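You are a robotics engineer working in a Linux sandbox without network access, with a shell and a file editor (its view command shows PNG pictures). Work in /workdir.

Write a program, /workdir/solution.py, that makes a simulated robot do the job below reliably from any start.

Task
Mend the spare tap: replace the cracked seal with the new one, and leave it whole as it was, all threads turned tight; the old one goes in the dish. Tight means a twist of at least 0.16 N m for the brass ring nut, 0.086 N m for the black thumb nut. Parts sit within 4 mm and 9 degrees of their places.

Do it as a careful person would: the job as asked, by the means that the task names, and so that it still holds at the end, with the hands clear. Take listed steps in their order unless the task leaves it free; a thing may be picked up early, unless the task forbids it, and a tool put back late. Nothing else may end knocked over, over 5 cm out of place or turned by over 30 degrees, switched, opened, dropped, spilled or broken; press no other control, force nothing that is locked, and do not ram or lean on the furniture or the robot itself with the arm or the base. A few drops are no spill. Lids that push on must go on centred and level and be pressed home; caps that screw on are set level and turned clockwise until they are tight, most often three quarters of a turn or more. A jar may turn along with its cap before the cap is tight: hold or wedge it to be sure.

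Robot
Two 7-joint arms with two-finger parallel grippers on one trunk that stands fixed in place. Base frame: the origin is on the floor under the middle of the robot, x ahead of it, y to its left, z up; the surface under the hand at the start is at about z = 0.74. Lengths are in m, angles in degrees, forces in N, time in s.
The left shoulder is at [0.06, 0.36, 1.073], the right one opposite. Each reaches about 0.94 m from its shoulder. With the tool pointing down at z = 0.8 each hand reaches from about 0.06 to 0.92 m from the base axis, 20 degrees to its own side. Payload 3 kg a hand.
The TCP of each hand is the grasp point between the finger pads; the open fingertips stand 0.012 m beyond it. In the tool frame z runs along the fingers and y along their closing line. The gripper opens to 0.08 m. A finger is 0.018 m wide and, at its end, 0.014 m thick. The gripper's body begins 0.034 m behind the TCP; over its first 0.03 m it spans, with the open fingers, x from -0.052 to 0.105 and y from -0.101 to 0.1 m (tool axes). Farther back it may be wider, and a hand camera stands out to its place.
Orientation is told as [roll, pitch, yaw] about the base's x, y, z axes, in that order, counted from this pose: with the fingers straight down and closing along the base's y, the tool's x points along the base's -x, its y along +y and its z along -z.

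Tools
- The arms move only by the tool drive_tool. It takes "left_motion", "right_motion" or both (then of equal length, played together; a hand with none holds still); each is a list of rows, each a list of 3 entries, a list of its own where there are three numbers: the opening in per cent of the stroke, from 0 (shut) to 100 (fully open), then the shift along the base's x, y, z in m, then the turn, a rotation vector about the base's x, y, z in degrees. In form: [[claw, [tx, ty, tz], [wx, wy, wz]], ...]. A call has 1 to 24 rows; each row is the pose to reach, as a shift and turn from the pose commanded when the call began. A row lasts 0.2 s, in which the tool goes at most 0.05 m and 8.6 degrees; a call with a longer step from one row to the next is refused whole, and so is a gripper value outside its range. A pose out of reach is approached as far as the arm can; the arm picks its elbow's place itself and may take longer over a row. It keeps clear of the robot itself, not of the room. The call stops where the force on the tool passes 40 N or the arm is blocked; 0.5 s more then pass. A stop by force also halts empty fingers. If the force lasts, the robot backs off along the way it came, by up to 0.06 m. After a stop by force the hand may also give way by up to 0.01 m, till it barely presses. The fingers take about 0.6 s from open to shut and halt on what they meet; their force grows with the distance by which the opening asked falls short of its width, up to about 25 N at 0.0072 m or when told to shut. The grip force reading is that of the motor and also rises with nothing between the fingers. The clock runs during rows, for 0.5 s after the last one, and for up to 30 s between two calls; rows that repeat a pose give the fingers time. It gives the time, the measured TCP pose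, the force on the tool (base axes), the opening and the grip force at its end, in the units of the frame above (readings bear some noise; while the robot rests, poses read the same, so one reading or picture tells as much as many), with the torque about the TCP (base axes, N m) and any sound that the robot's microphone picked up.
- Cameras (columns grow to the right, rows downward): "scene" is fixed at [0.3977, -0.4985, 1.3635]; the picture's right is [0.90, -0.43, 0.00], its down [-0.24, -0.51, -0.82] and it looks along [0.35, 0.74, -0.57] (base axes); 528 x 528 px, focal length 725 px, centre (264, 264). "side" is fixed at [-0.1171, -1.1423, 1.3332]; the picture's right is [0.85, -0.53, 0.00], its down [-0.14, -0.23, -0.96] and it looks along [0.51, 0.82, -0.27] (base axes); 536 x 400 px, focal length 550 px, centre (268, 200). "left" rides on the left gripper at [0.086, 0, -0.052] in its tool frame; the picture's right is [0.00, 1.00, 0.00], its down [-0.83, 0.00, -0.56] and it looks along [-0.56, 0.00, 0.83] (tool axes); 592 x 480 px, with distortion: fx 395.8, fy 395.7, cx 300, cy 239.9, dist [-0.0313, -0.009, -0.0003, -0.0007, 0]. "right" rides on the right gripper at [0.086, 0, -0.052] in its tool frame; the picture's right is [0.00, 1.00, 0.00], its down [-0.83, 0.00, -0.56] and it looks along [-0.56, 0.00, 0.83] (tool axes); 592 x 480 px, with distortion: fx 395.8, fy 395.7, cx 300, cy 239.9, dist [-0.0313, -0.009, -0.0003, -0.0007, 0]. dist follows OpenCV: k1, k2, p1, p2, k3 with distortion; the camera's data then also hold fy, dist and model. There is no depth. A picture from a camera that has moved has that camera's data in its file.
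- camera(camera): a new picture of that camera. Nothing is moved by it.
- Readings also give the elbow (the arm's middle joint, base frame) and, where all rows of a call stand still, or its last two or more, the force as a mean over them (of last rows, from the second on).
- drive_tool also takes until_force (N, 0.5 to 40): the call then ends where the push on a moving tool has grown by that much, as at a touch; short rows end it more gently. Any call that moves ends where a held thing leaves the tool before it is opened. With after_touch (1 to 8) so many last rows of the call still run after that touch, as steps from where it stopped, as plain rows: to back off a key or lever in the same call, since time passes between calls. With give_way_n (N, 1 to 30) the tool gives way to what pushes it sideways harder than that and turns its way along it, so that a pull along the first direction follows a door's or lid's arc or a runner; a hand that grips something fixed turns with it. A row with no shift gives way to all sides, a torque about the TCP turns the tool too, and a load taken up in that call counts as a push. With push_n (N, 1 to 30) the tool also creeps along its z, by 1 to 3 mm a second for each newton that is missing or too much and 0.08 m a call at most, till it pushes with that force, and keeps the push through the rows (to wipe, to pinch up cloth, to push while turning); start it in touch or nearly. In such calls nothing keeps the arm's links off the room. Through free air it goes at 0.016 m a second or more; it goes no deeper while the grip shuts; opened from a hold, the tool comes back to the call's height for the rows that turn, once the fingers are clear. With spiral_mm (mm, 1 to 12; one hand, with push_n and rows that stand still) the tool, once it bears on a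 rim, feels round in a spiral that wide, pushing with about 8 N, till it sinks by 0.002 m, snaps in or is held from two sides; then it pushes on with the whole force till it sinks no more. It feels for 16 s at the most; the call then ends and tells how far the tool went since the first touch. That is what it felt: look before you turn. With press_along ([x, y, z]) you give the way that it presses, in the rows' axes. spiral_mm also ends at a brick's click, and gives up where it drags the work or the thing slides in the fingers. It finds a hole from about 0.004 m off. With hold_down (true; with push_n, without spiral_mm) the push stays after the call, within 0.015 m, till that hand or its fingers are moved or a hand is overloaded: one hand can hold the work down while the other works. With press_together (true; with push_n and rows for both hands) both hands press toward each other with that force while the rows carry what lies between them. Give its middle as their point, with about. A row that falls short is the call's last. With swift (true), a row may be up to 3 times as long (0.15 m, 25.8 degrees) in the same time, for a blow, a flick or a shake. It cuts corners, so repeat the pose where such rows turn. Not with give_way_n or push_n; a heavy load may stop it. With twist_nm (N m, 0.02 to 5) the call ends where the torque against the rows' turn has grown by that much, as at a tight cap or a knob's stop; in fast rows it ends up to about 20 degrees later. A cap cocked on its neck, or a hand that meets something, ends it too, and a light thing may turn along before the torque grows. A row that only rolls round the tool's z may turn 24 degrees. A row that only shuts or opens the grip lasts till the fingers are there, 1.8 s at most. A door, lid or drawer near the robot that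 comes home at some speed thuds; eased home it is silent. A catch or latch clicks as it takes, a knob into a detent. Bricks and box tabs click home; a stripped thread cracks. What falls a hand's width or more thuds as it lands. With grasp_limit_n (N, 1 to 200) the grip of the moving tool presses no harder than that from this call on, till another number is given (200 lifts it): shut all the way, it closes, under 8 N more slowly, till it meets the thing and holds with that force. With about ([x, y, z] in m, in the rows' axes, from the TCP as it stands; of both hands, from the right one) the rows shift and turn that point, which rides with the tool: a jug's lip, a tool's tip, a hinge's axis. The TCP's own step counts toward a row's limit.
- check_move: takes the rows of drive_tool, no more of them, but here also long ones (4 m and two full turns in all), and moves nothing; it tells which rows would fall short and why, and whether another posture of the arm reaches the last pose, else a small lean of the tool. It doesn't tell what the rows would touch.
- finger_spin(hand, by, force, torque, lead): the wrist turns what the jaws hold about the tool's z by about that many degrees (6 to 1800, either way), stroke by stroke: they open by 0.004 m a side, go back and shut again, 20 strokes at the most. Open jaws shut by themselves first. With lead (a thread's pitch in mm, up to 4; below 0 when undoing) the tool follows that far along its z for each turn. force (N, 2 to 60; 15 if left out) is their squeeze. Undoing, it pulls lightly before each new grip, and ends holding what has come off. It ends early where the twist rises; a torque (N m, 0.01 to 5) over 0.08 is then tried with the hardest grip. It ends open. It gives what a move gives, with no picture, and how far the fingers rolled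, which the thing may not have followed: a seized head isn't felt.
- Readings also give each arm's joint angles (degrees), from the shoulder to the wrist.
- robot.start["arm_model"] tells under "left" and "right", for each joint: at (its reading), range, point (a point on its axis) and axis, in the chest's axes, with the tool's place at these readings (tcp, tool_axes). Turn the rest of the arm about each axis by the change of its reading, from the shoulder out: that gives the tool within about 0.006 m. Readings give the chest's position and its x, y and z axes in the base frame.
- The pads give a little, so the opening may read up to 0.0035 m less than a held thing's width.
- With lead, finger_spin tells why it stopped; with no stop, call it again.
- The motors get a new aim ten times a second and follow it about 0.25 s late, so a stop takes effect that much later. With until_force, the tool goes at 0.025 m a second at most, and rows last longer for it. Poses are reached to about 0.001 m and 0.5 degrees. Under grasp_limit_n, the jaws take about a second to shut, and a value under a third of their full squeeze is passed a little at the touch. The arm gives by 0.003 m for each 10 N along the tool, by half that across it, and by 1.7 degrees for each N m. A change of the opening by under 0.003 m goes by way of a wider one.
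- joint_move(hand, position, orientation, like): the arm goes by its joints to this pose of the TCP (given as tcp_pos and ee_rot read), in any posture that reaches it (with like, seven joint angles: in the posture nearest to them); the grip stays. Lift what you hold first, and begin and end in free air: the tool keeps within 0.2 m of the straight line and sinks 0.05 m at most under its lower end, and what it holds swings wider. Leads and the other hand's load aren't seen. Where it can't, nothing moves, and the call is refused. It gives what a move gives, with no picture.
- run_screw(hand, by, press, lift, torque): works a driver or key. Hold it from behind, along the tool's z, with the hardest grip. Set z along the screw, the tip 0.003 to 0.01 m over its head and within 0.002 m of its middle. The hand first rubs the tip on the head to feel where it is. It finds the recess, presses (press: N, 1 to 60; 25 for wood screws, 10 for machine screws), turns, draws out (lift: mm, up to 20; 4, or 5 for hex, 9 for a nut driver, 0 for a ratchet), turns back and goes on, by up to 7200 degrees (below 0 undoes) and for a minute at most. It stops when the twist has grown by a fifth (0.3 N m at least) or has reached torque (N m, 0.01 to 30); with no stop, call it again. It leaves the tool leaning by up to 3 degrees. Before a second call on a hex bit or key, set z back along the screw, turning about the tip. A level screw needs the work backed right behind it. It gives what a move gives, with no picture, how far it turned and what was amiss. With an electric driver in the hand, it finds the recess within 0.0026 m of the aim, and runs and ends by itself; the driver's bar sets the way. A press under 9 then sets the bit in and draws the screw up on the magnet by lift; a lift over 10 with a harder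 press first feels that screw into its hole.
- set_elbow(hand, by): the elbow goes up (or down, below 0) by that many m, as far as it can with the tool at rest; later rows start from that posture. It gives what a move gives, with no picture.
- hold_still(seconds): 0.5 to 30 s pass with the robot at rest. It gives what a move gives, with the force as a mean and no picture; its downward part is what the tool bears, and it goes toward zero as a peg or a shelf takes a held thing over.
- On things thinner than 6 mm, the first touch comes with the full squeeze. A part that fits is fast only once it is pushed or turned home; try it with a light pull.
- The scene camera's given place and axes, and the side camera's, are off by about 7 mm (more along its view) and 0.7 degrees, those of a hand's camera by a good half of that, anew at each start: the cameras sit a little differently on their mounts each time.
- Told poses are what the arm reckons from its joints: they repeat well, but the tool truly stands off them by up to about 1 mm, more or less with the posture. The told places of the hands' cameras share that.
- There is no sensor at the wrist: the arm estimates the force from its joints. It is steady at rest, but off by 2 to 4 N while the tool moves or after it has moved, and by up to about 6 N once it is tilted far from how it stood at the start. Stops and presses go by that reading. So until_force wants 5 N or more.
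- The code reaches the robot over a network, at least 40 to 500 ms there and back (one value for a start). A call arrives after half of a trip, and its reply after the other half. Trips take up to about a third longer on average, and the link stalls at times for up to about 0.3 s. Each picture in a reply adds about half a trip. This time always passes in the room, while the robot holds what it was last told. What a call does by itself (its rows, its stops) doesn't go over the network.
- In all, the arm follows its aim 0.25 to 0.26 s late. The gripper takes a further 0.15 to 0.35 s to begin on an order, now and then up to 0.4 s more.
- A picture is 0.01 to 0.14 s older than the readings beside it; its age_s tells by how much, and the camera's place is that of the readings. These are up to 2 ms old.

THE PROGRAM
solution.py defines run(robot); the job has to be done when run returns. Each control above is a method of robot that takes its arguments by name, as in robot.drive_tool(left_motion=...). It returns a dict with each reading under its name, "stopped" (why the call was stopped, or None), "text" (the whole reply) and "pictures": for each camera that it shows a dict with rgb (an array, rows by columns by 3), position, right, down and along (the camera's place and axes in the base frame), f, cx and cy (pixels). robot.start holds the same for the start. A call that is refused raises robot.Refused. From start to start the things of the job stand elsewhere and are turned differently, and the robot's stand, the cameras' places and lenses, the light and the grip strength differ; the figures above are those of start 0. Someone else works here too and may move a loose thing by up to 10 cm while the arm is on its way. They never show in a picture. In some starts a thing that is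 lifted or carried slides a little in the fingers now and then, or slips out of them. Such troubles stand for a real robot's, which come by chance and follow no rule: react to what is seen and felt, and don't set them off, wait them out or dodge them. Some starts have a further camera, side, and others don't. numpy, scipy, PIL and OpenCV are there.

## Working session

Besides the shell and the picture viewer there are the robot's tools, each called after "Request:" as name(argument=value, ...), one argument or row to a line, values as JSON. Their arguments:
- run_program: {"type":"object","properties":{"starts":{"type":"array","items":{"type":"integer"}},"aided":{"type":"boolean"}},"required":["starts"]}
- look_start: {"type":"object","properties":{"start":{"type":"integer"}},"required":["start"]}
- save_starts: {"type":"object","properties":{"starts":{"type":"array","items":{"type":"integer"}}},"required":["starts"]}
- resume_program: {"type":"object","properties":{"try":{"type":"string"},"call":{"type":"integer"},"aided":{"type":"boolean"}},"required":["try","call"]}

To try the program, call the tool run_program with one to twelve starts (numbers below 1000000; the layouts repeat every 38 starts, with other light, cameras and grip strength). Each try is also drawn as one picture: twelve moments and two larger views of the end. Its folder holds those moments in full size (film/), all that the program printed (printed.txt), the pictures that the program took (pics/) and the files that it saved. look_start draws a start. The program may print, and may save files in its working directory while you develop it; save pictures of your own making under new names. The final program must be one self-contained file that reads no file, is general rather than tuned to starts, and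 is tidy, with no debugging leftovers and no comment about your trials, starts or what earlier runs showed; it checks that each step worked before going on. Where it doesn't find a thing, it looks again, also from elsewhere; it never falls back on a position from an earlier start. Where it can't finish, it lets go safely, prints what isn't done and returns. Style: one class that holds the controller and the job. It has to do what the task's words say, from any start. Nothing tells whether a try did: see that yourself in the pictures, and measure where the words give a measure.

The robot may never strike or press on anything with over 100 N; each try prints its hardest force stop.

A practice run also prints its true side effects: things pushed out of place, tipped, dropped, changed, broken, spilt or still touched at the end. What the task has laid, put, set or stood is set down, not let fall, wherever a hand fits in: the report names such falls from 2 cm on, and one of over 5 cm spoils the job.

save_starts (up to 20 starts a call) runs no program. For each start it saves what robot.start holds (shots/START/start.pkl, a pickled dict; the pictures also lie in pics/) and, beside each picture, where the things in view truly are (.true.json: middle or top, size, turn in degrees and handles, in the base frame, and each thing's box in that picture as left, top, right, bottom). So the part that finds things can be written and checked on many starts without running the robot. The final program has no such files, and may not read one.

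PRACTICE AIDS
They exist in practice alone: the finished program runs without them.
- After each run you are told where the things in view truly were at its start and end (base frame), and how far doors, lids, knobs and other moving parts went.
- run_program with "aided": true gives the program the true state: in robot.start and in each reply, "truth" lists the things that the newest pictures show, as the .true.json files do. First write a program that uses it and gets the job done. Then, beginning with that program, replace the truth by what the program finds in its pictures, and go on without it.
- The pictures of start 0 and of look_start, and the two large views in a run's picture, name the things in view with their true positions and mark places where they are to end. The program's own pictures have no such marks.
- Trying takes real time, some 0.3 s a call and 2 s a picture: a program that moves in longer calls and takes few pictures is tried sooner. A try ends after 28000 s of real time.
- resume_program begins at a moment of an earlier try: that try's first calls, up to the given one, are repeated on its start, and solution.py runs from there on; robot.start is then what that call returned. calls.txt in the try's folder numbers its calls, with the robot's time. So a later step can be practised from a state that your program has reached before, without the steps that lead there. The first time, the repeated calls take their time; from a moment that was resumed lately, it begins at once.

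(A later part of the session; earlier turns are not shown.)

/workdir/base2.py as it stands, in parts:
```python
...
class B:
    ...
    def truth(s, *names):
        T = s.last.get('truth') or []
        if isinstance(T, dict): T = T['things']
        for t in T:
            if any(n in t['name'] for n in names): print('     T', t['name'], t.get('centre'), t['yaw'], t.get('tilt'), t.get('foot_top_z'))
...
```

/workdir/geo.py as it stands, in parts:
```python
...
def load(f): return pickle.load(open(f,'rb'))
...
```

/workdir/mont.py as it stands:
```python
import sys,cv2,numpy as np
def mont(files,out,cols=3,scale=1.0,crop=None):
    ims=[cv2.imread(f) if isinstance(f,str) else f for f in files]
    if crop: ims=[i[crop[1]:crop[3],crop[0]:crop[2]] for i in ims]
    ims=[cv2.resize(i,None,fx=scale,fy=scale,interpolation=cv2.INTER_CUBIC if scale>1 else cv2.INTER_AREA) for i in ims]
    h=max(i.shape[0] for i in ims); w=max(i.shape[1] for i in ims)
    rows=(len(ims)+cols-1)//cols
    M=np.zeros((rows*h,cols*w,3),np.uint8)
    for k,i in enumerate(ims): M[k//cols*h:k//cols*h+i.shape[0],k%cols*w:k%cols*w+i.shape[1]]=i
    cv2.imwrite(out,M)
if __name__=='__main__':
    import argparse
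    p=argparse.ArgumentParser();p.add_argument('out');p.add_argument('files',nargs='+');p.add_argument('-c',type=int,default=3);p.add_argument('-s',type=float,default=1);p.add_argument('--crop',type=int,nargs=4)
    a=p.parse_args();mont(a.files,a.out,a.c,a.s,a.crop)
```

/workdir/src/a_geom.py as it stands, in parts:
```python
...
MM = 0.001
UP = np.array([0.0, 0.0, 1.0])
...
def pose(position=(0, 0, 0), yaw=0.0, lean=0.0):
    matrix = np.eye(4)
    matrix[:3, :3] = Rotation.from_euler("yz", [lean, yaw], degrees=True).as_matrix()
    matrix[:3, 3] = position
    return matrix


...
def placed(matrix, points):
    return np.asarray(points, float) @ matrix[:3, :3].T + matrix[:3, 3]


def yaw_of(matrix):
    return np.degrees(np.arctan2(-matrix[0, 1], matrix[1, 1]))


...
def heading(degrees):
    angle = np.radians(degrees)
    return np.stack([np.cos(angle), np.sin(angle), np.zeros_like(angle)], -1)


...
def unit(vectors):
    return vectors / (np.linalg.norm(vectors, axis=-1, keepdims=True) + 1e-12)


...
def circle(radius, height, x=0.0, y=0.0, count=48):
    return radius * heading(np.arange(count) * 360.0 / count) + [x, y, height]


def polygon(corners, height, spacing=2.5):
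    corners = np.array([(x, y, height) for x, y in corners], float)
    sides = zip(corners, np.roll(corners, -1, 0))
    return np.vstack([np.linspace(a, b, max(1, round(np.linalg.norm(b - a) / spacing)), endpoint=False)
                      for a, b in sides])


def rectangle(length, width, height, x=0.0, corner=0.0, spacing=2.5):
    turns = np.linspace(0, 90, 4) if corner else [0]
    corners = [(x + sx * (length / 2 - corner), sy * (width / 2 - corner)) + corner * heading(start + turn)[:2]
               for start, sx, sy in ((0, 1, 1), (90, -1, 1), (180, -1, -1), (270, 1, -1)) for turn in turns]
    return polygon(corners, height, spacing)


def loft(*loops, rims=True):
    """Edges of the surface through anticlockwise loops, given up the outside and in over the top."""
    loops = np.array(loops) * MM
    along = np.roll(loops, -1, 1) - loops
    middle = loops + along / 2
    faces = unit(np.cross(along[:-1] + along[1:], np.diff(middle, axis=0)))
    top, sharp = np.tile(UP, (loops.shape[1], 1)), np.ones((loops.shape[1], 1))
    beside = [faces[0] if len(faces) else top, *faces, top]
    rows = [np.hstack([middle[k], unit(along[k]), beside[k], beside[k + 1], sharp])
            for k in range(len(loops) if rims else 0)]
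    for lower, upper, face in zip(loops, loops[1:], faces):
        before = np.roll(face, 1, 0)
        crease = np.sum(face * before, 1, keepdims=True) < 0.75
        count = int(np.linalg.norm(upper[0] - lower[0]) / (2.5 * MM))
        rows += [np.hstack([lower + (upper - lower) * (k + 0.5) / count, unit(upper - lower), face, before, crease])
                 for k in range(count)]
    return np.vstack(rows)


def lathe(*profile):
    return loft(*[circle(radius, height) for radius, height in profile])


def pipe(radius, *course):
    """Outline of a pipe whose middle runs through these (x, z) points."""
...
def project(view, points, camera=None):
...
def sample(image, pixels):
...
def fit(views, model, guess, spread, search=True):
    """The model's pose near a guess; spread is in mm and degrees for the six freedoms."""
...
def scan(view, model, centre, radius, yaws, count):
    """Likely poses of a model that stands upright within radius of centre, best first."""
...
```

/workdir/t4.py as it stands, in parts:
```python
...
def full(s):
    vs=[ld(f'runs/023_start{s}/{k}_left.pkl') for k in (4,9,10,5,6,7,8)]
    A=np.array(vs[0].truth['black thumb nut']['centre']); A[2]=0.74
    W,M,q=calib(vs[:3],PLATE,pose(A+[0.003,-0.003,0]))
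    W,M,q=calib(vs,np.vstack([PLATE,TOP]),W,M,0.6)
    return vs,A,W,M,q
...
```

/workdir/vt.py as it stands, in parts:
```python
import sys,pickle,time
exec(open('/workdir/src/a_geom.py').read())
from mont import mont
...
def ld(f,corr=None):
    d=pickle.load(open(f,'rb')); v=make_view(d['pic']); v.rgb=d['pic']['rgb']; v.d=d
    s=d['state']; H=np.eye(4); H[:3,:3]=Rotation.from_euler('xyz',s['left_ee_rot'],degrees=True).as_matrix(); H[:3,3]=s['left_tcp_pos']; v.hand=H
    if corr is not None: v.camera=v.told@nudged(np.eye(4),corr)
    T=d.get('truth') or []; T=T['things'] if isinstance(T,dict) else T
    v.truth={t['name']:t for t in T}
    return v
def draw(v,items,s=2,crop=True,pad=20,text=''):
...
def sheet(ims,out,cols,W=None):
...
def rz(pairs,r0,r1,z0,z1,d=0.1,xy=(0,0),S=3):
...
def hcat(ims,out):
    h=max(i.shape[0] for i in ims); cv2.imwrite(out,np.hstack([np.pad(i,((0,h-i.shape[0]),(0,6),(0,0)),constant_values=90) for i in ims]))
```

View /workdir/v/a.png

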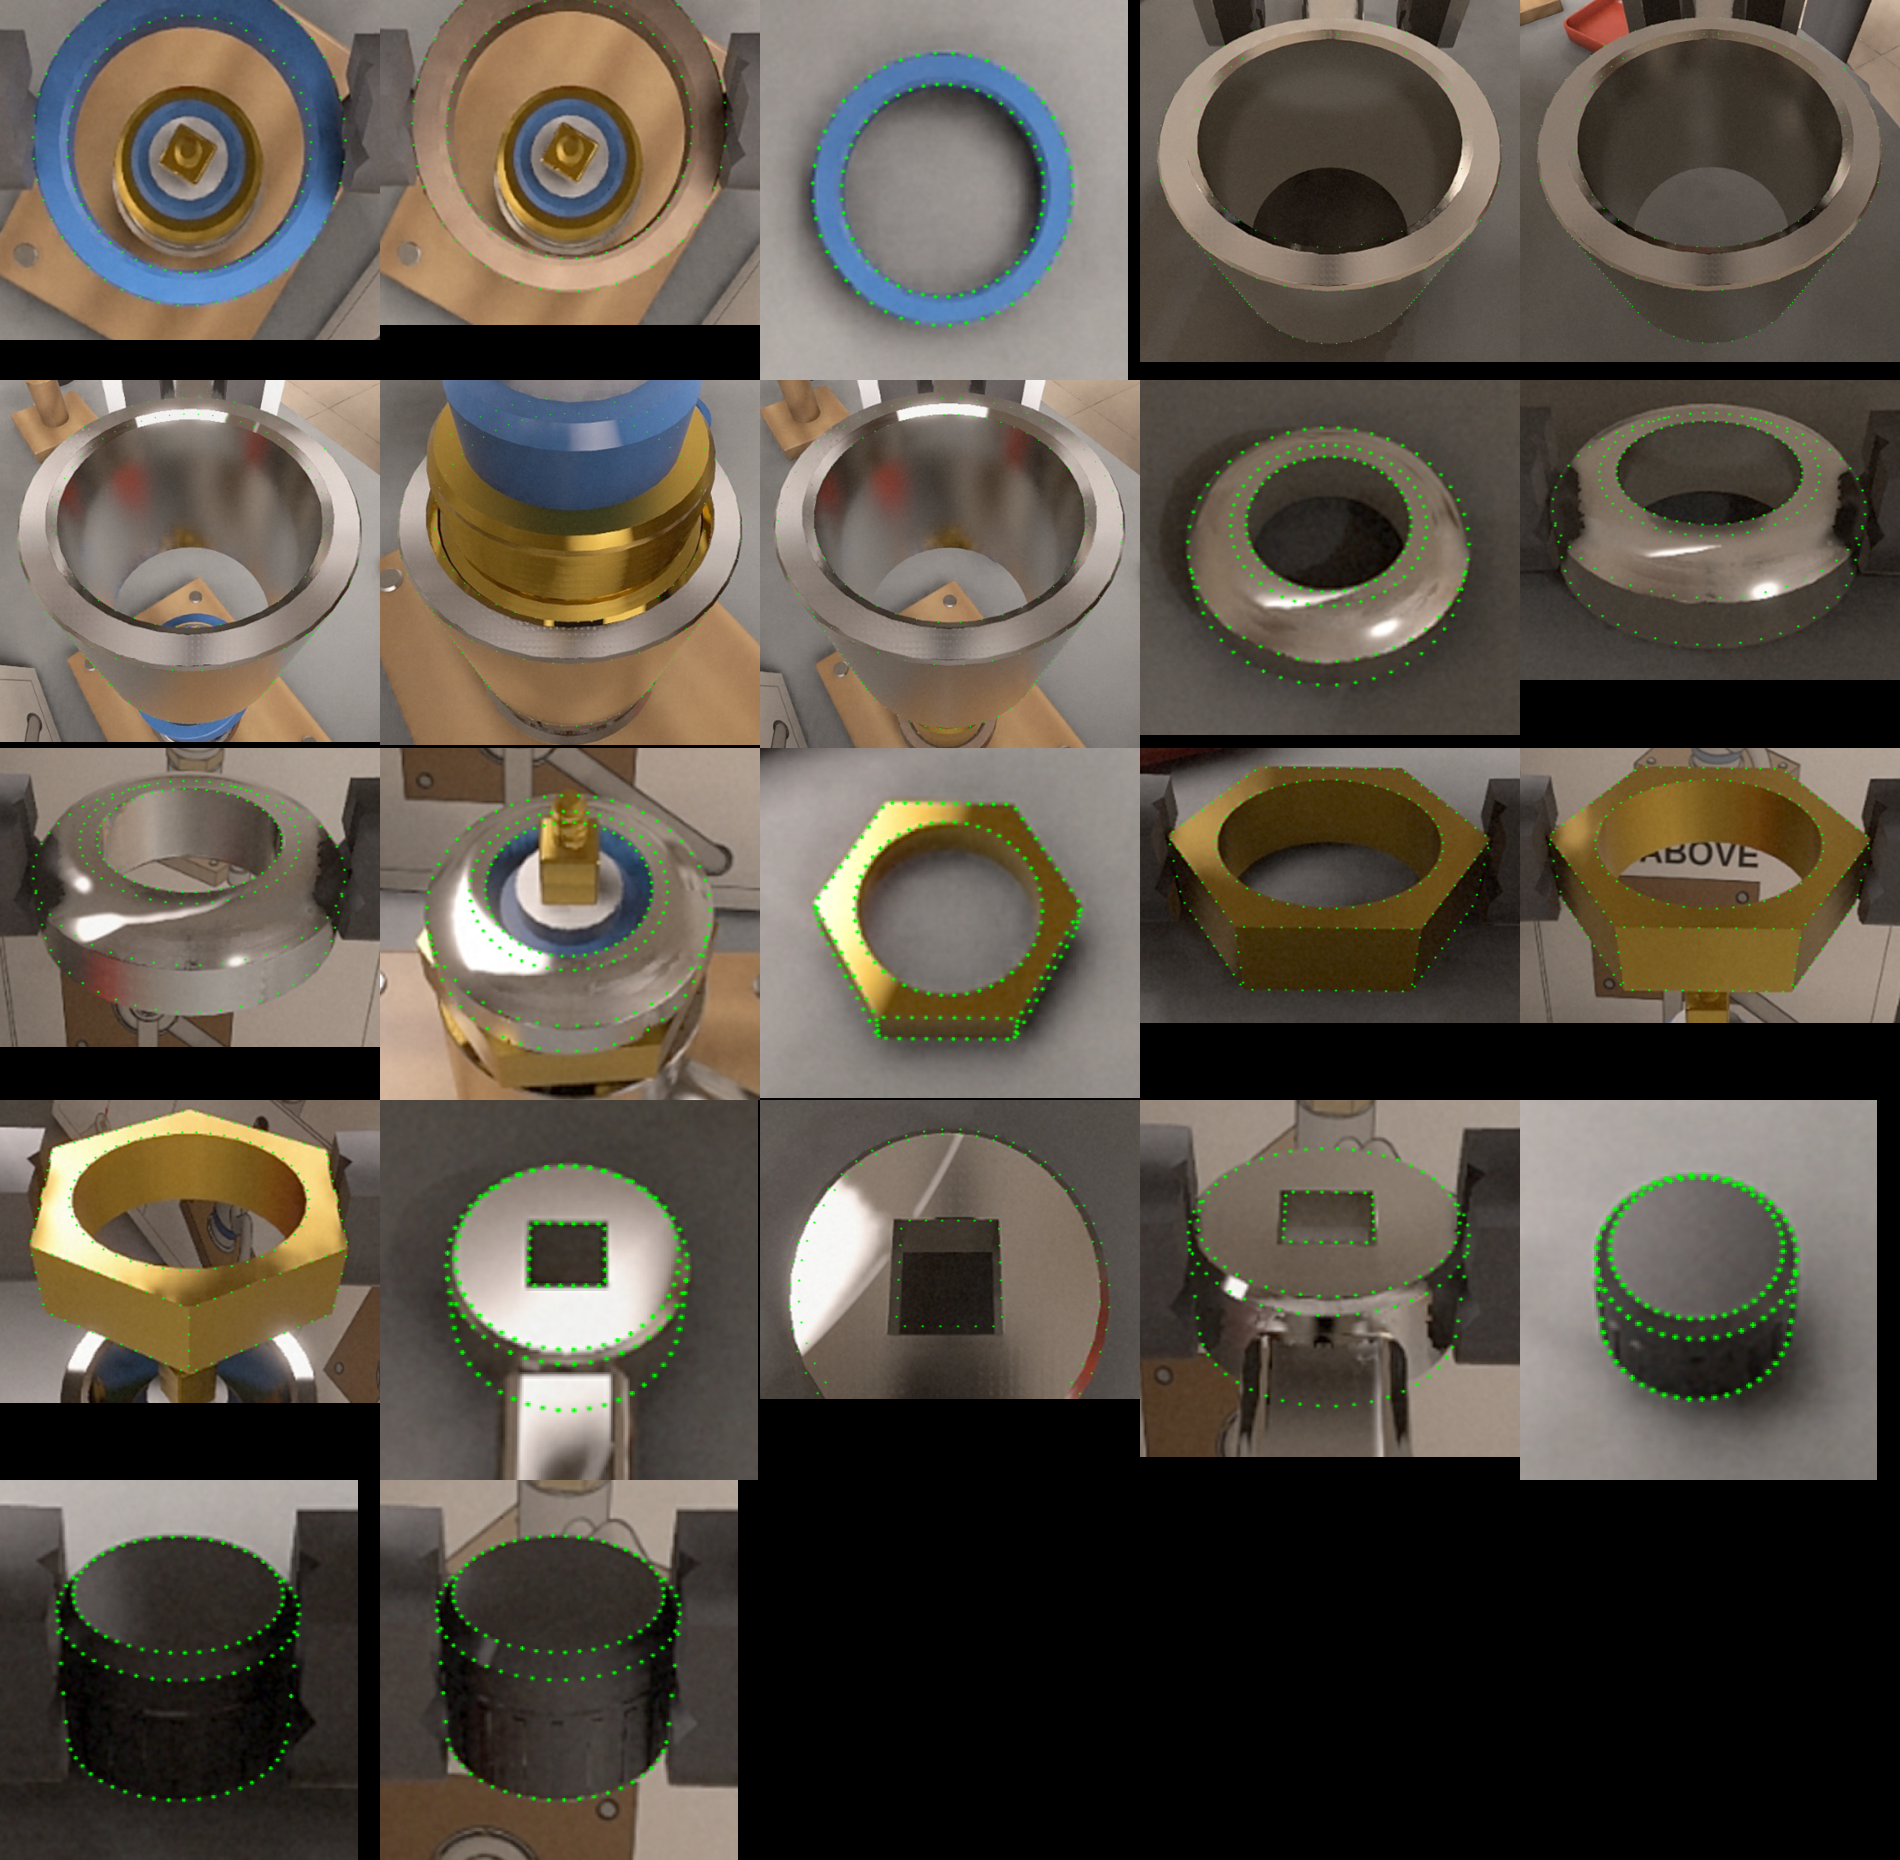

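View /workdir/v/b.png

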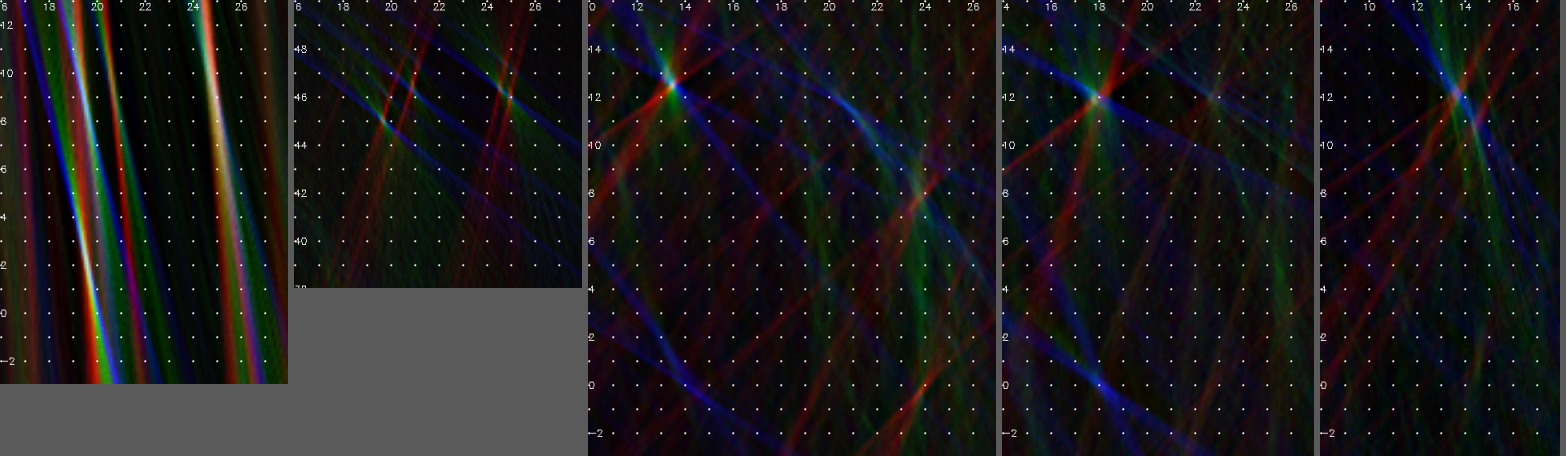

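```bash
cd /workdir && python3 - <<'EOF'
import re
s=open('src/a_geom.py').read()
s=s.replace("beside = [faces[0] if len(faces) else top, *faces, top]","bore = len(faces) and loops[-1, 0, 2] < loops[-2, 0, 2]\n    beside = [faces[0] if len(faces) else top, *faces, faces[-1] if bore else top]")
open('src/a_geom.py','w').write(s)
EOF
cat > src/b_models.py <<'EOF'


# ---------------------------------------------------------------- the tap and its parts

PLATE = np.vstack([loft(rectangle(99.4, 129.4, 0.5, spacing=4), rectangle(99.4, 129.4, 15.3, spacing=4))]
                  + [loft(circle(3.9, 17, x, y, 16)) for x in (-38, 38) for y in (-53, 53)])
DISH = loft(*[rectangle(length, length - 15, height, corner=corner, spacing=4)
              for length, height, corner in ((99, 0, 12), (99, 22, 12), (92, 22, 9))])
SEAL = lathe((25, 0), (25, 9), (20.8, 9), (19.6, 7.7), (19.6, 1.2))
SLEEVE = lathe((25, 0), (25, 45.5), (24.5, 46), (20.8, 46), (19.6, 44.8), (19.6, 1.2))
TUBE_COURSE = [(26, 23), (45, 23), (90, 57), (125, 57), (140, 45), (140, 30)]
HEXAGON = 26 * heading(np.arange(6) * 60.0)[:, :2]
RING = np.vstack([loft(polygon(HEXAGON, 0), polygon(HEXAGON, 12)), lathe((18, 12), (18, 0))])
DOME = np.vstack([lathe((23.7, 0), (23.7, 7.7)), lathe((13.5, 12.5), (13.5, 1)),
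                  loft(circle(23.7, 7.7), circle(22, 10.3), circle(19, 12.3), rims=False)])
HANDLE = np.vstack([lathe((14.3, 0), (14.3, 11), (13.6, 12)), loft(rectangle(9.7, 9.7, 12, spacing=1.5)),
                    loft(rectangle(68, 16, 2, x=48), rectangle(68, 16, 10, x=48))])
THUMB = lathe((10.5, 0.3), (10.5, 12.5), (9, 14))
POST = np.vstack([lathe((18, 96), (16, 98)), lathe((13, 106), (11, 108)), lathe((9, 108), (9, 112))])
EOF
sed -i 's#^exec(open.*#exec(open("/workdir/src/a_geom.py").read()+open("/workdir/src/b_models.py").read())#' vt.py
cat > t7.py <<'EOF'
from t4 import *
import t4
W0,M=pickle.load(open('cal1.pkl','rb'))
def L(r,k):
    v=ld(f'runs/{r}_start1/{k}_left.pkl'); v.camera=v.told@M; return v
SPOUT=np.vstack([SLEEVE,pipe(8.5,*TUBE_COURSE)])
ims=[]
for v,m,g,sp in ((L('018',5),HANDLE,pose([.72,.38,.74],180),(2,2,.3,0,0,2)),(L('018',7),HANDLE,pose([.797,.115,.906],180),(2,2,.3,1,1,2)),(L('019',2),HANDLE,pose([.796,.115,.852],180),(2,2,.3,0,0,2)),
   (L('012',4),SPOUT,pose([.789,.538,.74],-124),(2,2,.3,0,0,2)),(L('017',1),SPOUT,pose([.796,.115,.78],-125),(2,2,.3,0,0,2)),(L('014',3),SPOUT,pose([.796,.115,.78],-125),(1,1,.3,0,0,2)),(L('019',2),SPOUT,pose([.796,.115,.78],-125),(.1,.1,.1,0,0,2))):
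    W,q=fit([v],m,g,sp); print(W[:3,3]*1e3,yaw_of(W),q); ims.append(draw(v,[(m,W)],s=2))
v=L('014',1); c=scan(v,DISH,np.array([.7,.25,.74]),.1,np.arange(0,180,5),3); W,q=fit([v],DISH,c[0],(2,2,.3,0,0,2)); print(W[:3,3],yaw_of(W),q,v.truth['dish']); ims.append(draw(v,[(DISH,W)],s=3))
sheet(ims,'v/a.png',4,470)
P=[]
for v in (L('011',2),L('012',2),L('012',3),L('014',3),L('014',8),L('017',1),L('018',3),L('012',8)):
    W,q=fit([v],np.vstack([POST,PLATE]),W0,(1,1,.5,0,0,.3)); print((W[:3,3]-W0[:3,3])*1e3,q); P.append((v,W))
hcat([rz(P,0,22,80,138,S=2)],'v/b.png')
EOF
python3 t7.py
```

```text
Traceback (most recent call last):
  File "/workdir/t7.py", line 1, in <module>
    from t4 import *
  File "/workdir/t4.py", line 1, in <module>
    from vt import *
  File "/workdir/vt.py", line 2, in <module>
    exec(open("/workdir/src/a_geom.py").read()+open("/workdir/src/b_models.py").read())
    ~~~~^^^^^^^^^^^^^^^^^^^^^^^^^^^^^^^^^^^^^^^^^^^^^^^^^^^^^^^^^^^^^^^^^^^^^^^^^^^^^^^
  File "<string>", line 293, in <module>
  File "<string>", line 84, in loft
ValueError: setting an array element with a sequence. The requested array has an inhomogeneous shape after 1 dimensions. The detected shape was (3,) + inhomogeneous part.
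```

View /workdir/v/a.png

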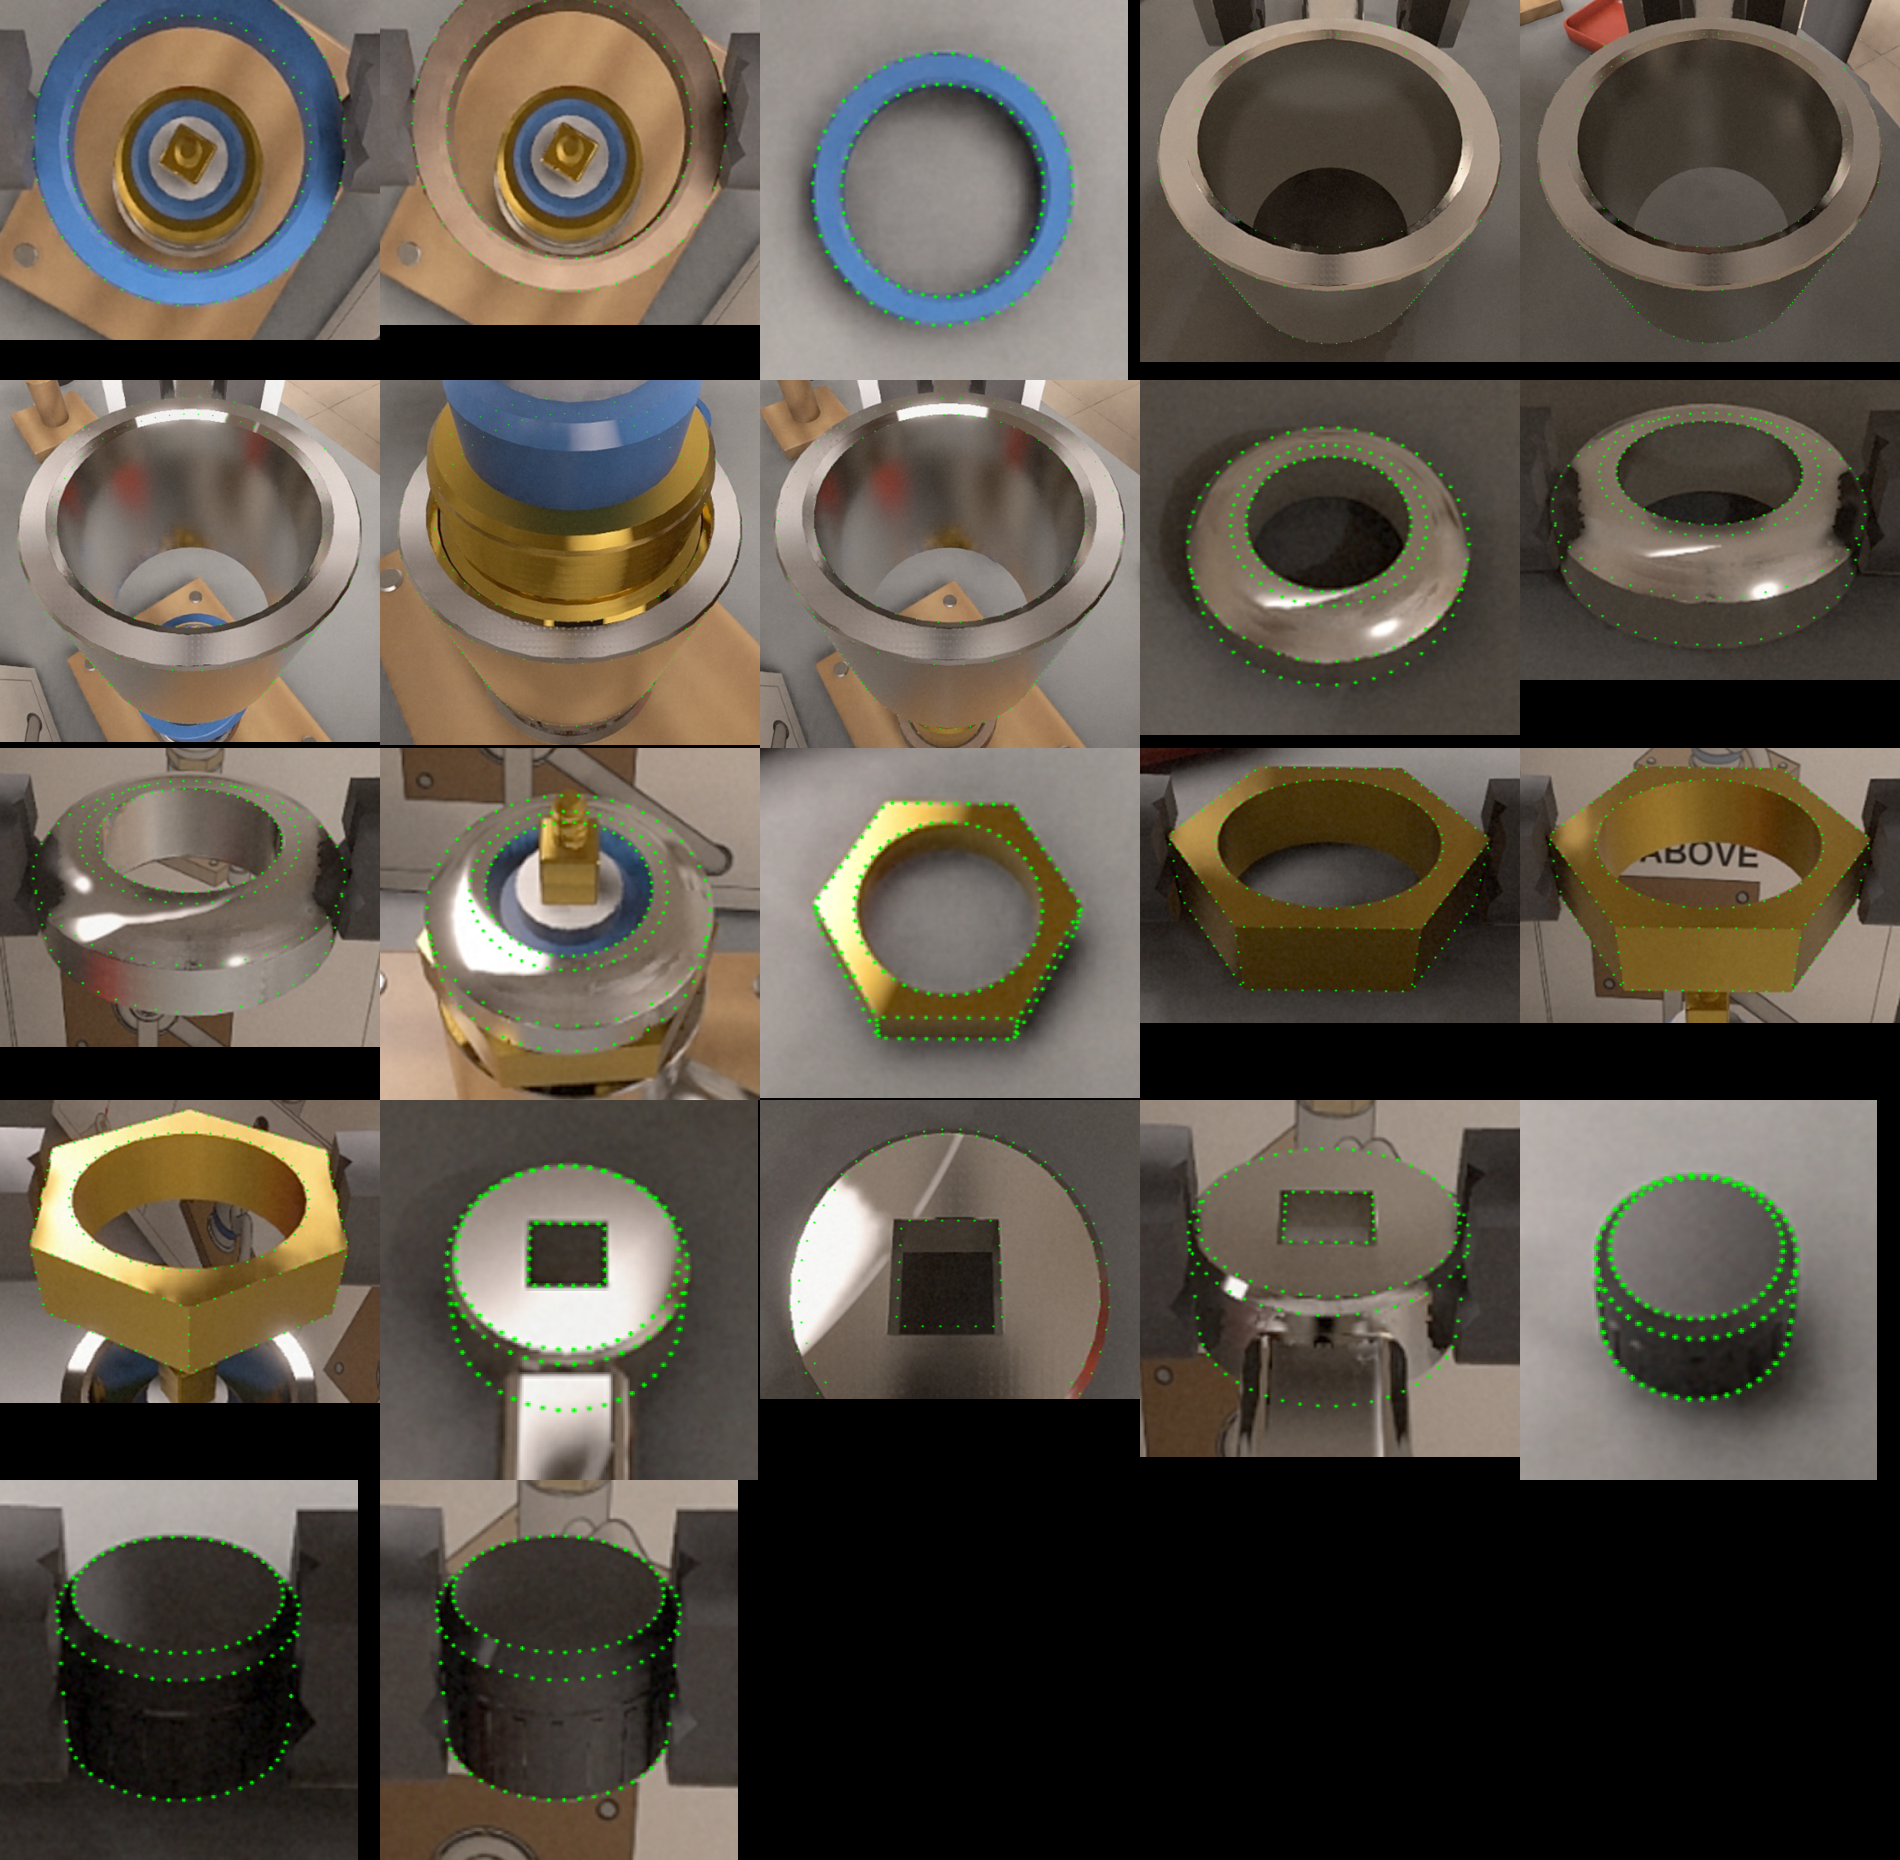

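View /workdir/v/b.png

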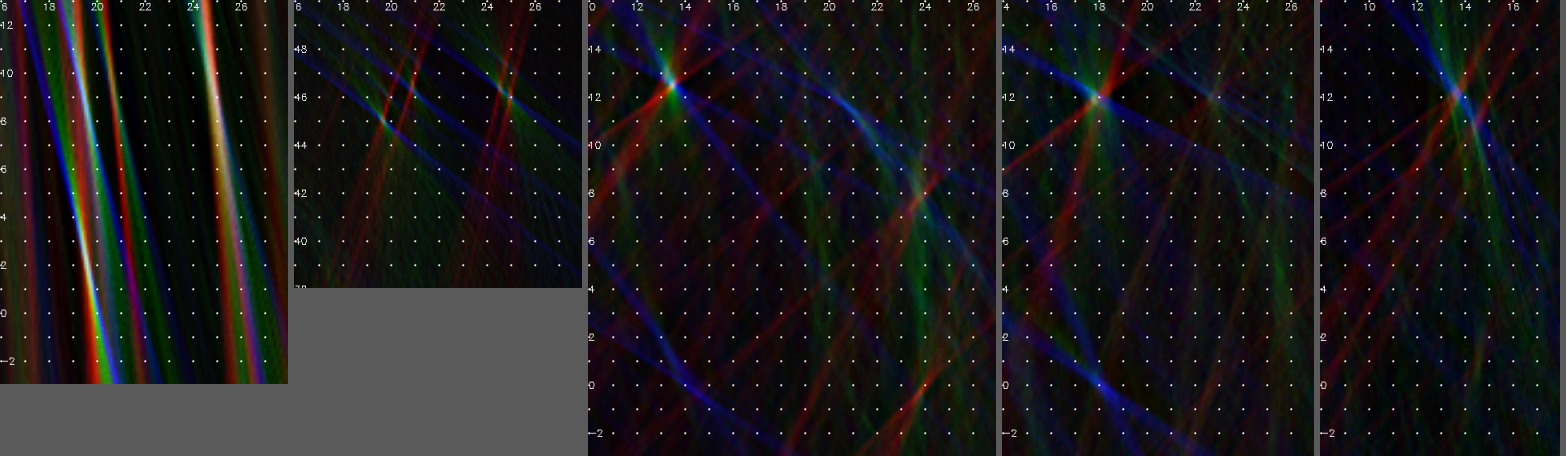

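```bash
cd /workdir && python3 - <<'EOF'
s=open('src/b_models.py').read()
a=s.index('DISH ='); b=s.index('SEAL =')
s=s[:a]+'''DISH = np.vstack([loft(rectangle(99, 84, 0, corner=12, spacing=4), rectangle(99, 84, 22, corner=12, spacing=4)),
                  loft(rectangle(92, 77, 22, corner=9, spacing=4))])
'''+s[b:]
open('src/b_models.py','w').write(s)
EOF
python3 t7.py
```

```text
[720.93 381.02 740.07] -177.98696652699775 0.4748297623042401
[798.   115.24 905.9 ] -179.74246873166572 0.405025368458431
[797.14 114.79 851.97] -178.80073396012074 0.30330624547797935
[788.93 538.57 739.7 ] -123.80174715626255 0.6105552381500268
[795.89 115.11 779.84] -124.87889472612923 0.4775166106041945
[796.26 115.16 779.93] -124.80132195921234 0.3704563031951155
[796.04 115.01 780.  ] -124.88155487310264 0.21258389088283022
[0.71 0.26 0.74] 111.97168272491827 0.39607795309708543 {'name': 'dish', 'centre': [0.705, 0.261, 0.751], 'size': [0.1, 0.085, 0.022], 'yaw': -68.0, 'tilt': 0, 'foot_top_z': [0.74, 0.762]}
[-0.14 -0.57  0.03] 0.5809582038590848
[ 0.22 -0.51 -0.23] 0.5212892304354122
[-0.17 -0.95  0.09] 0.6224365053682978
[-0.32 -0.07 -0.01] 0.4696895709254695
[-0.11  0.06 -0.01] 0.4248964282962877
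[ 0.1   0.01 -0.26] 0.46799826700162583
[-0.07  0.07  0.22] 0.48567098783782625
[-0.02 -0.5  -0.01] 0.2207168530051584
```

View /workdir/v/a.png

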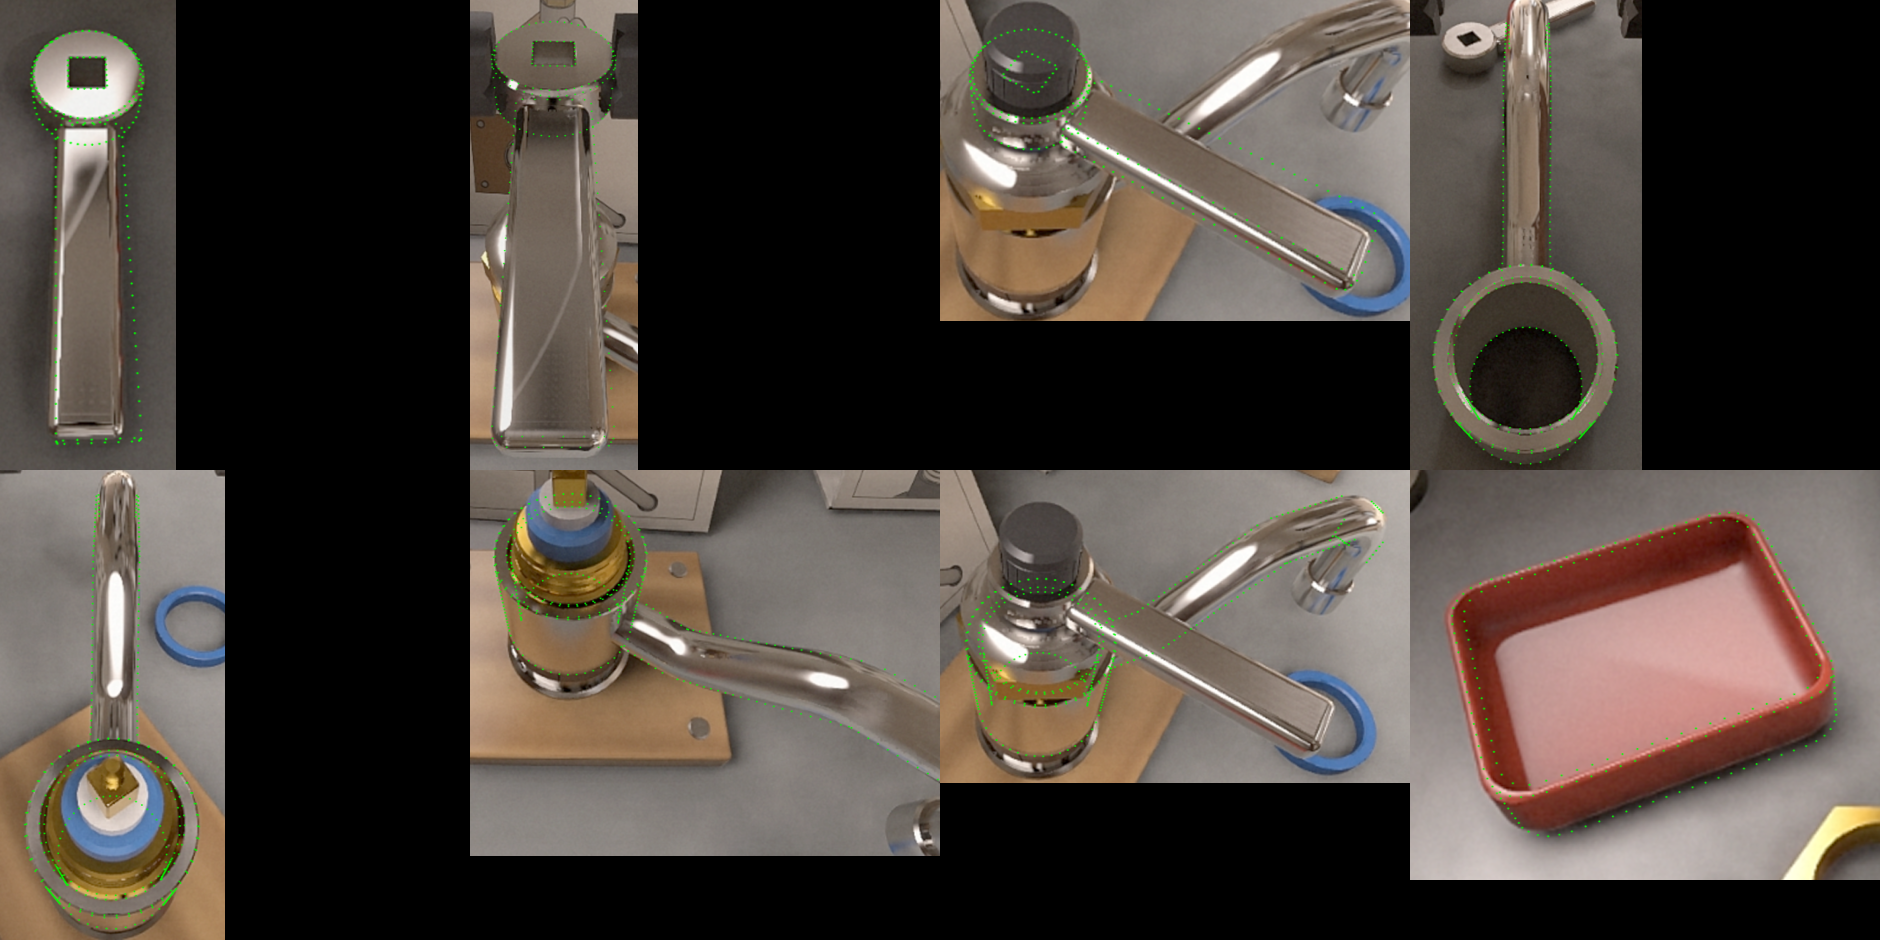

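View /workdir/v/b.png

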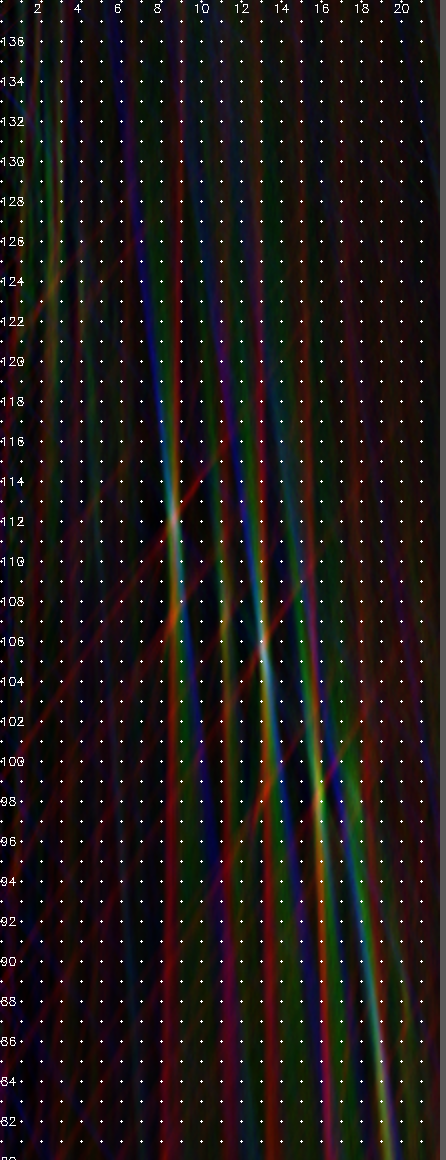

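```bash
cd /workdir && cat >> vt.py <<'EOF'
def sect(pairs,base,out,tan,r0,r1,z0,z1,d=0.1,S=2):
    "base points (mm), outward dirs, tangents"
    rs=np.arange(r0,r1,d); zs=np.arange(z1,z0,-d); o=np.zeros((len(zs),len(rs),3))
    for v,W in pairs:
        eye=(v.camera[:3,3]-W[:3,3])@W[:3,:3]; c=np.sum(out*unit(eye-base*MM),1)
        for i,z in enumerate(zs):
            P=(base+rs[:,None,None]*out[None]+[0,0,z])*MM
            uv=project(v,placed(W,P)); t=unit(project(v,placed(W,P+tan*1e-4))-uv); n=t@[[0,1],[-1,0]]
            def ac(uv):
                s=sample(v.slopes,uv); return np.linalg.norm(s[...,:3]*n[...,:1]+s[...,3:]*n[...,1:],axis=2),np.linalg.norm(s[...,3:]*n[...,:1]-s[...,:3]*n[...,1:],axis=2)
            g,al=ac(uv); g1,_=ac(uv+n*0.8); g2,_=ac(uv-n*0.8)
            sc=g**2/(g**2+v.faint**2+9*al**2)*((g>g1)&(g>g2))
            for k,m in enumerate((c>0.25,np.abs(c)<=0.25,c<-0.25)):
                if m.any(): o[i,:,2-k]+=sc[:,m].mean(1)/len(pairs)
    im=cv2.resize(np.clip(o/o.max((0,1),keepdims=True).clip(.1)*255,0,255).astype(np.uint8),None,fx=S,fy=S,interpolation=cv2.INTER_LINEAR)
    for r in np.arange(np.ceil(r0),r1):
        x=int((r-r0)/d*S+S/2); 
        for z in np.arange(np.ceil(z0),z1+.01): cv2.circle(im,(x,int((z1-z)/d*S+S/2)),1,(255,255,255),-1)
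        if r%2==0: cv2.putText(im,str(int(r)),(x-8,12),0,0.4,(255,255,255),1)
    for z in np.arange(np.ceil(z0),z1):
        if z%2==0: cv2.putText(im,str(int(z)),(0,int((z1-z)/d*S+S/2)+4),0,0.4,(255,255,255),1)
    return im
EOF
cat > t8.py <<'EOF'
from t4 import *
P=[];Q=[];cal={}
for s in (0,4,9,11,12,20,23,24,31,36):
    vs,A,W,M,q=full(s); cal[s]=(W,M,A)
    for k in (1,2,3,4,8,9):
        v=ld(f'runs/023_start{s}/{k}_left.pkl'); v.camera=v.told@M
        if 'dish' in v.truth and 'box' in v.truth['dish'] and k!=8:
            t=v.truth['dish']; P.append((v,pose(np.r_[t['centre'][:2],.74]+(W[:3,3]-A),t['yaw'])))
    Q+=[(v,W@pose([0,0,.112],180)) for v in vs]
pickle.dump(cal,open('cal.pkl','wb'))
u=np.linspace(-25,25,8); z=0*u
base=np.vstack([np.c_[z+50,u,z],np.c_[z-50,u,z],np.c_[u,z+42.5,z],np.c_[u,z-42.5,z]]); out=np.repeat([[1,0,0],[-1,0,0],[0,1,0],[0,-1,0.]],8,0); tan=np.cross(UP,out)
a=sect(P,base,out,tan,-12,4,-3,26)
u=np.linspace(25,75,12); z=0*u
base=np.vstack([np.c_[u,z,z]]*2); out=np.repeat([[0,1,0],[0,-1,0.]],12,0)
b=sect(Q,base,out,np.cross(UP,out),2,12,-3,15,S=3)
u=np.linspace(-3,3,5); z=0*u; out=np.repeat([[1,0,0.]],5,0)
c=sect(Q,np.c_[z,u,z],out,np.cross(UP,out),74,86,-3,15,S=3)
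hcat([a,b,c],'v/b.png')
EOF
python3 t8.py
```

```text
(no output)
```

View /workdir/v/b.png

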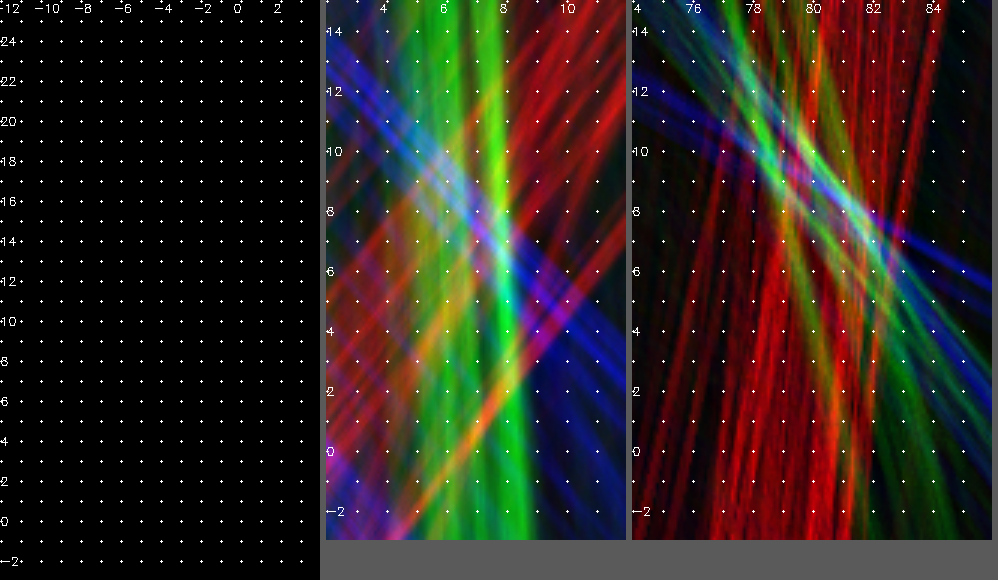

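```bash
cd /workdir && sed -i "s/ and 'box' in v.truth\['dish'\] and k!=8//" t8.py && sed -i 's/^hcat.*/print(len(P)); hcat([a],"v\/b.png")/' t8.py && python3 t8.py
```

```text
59
```

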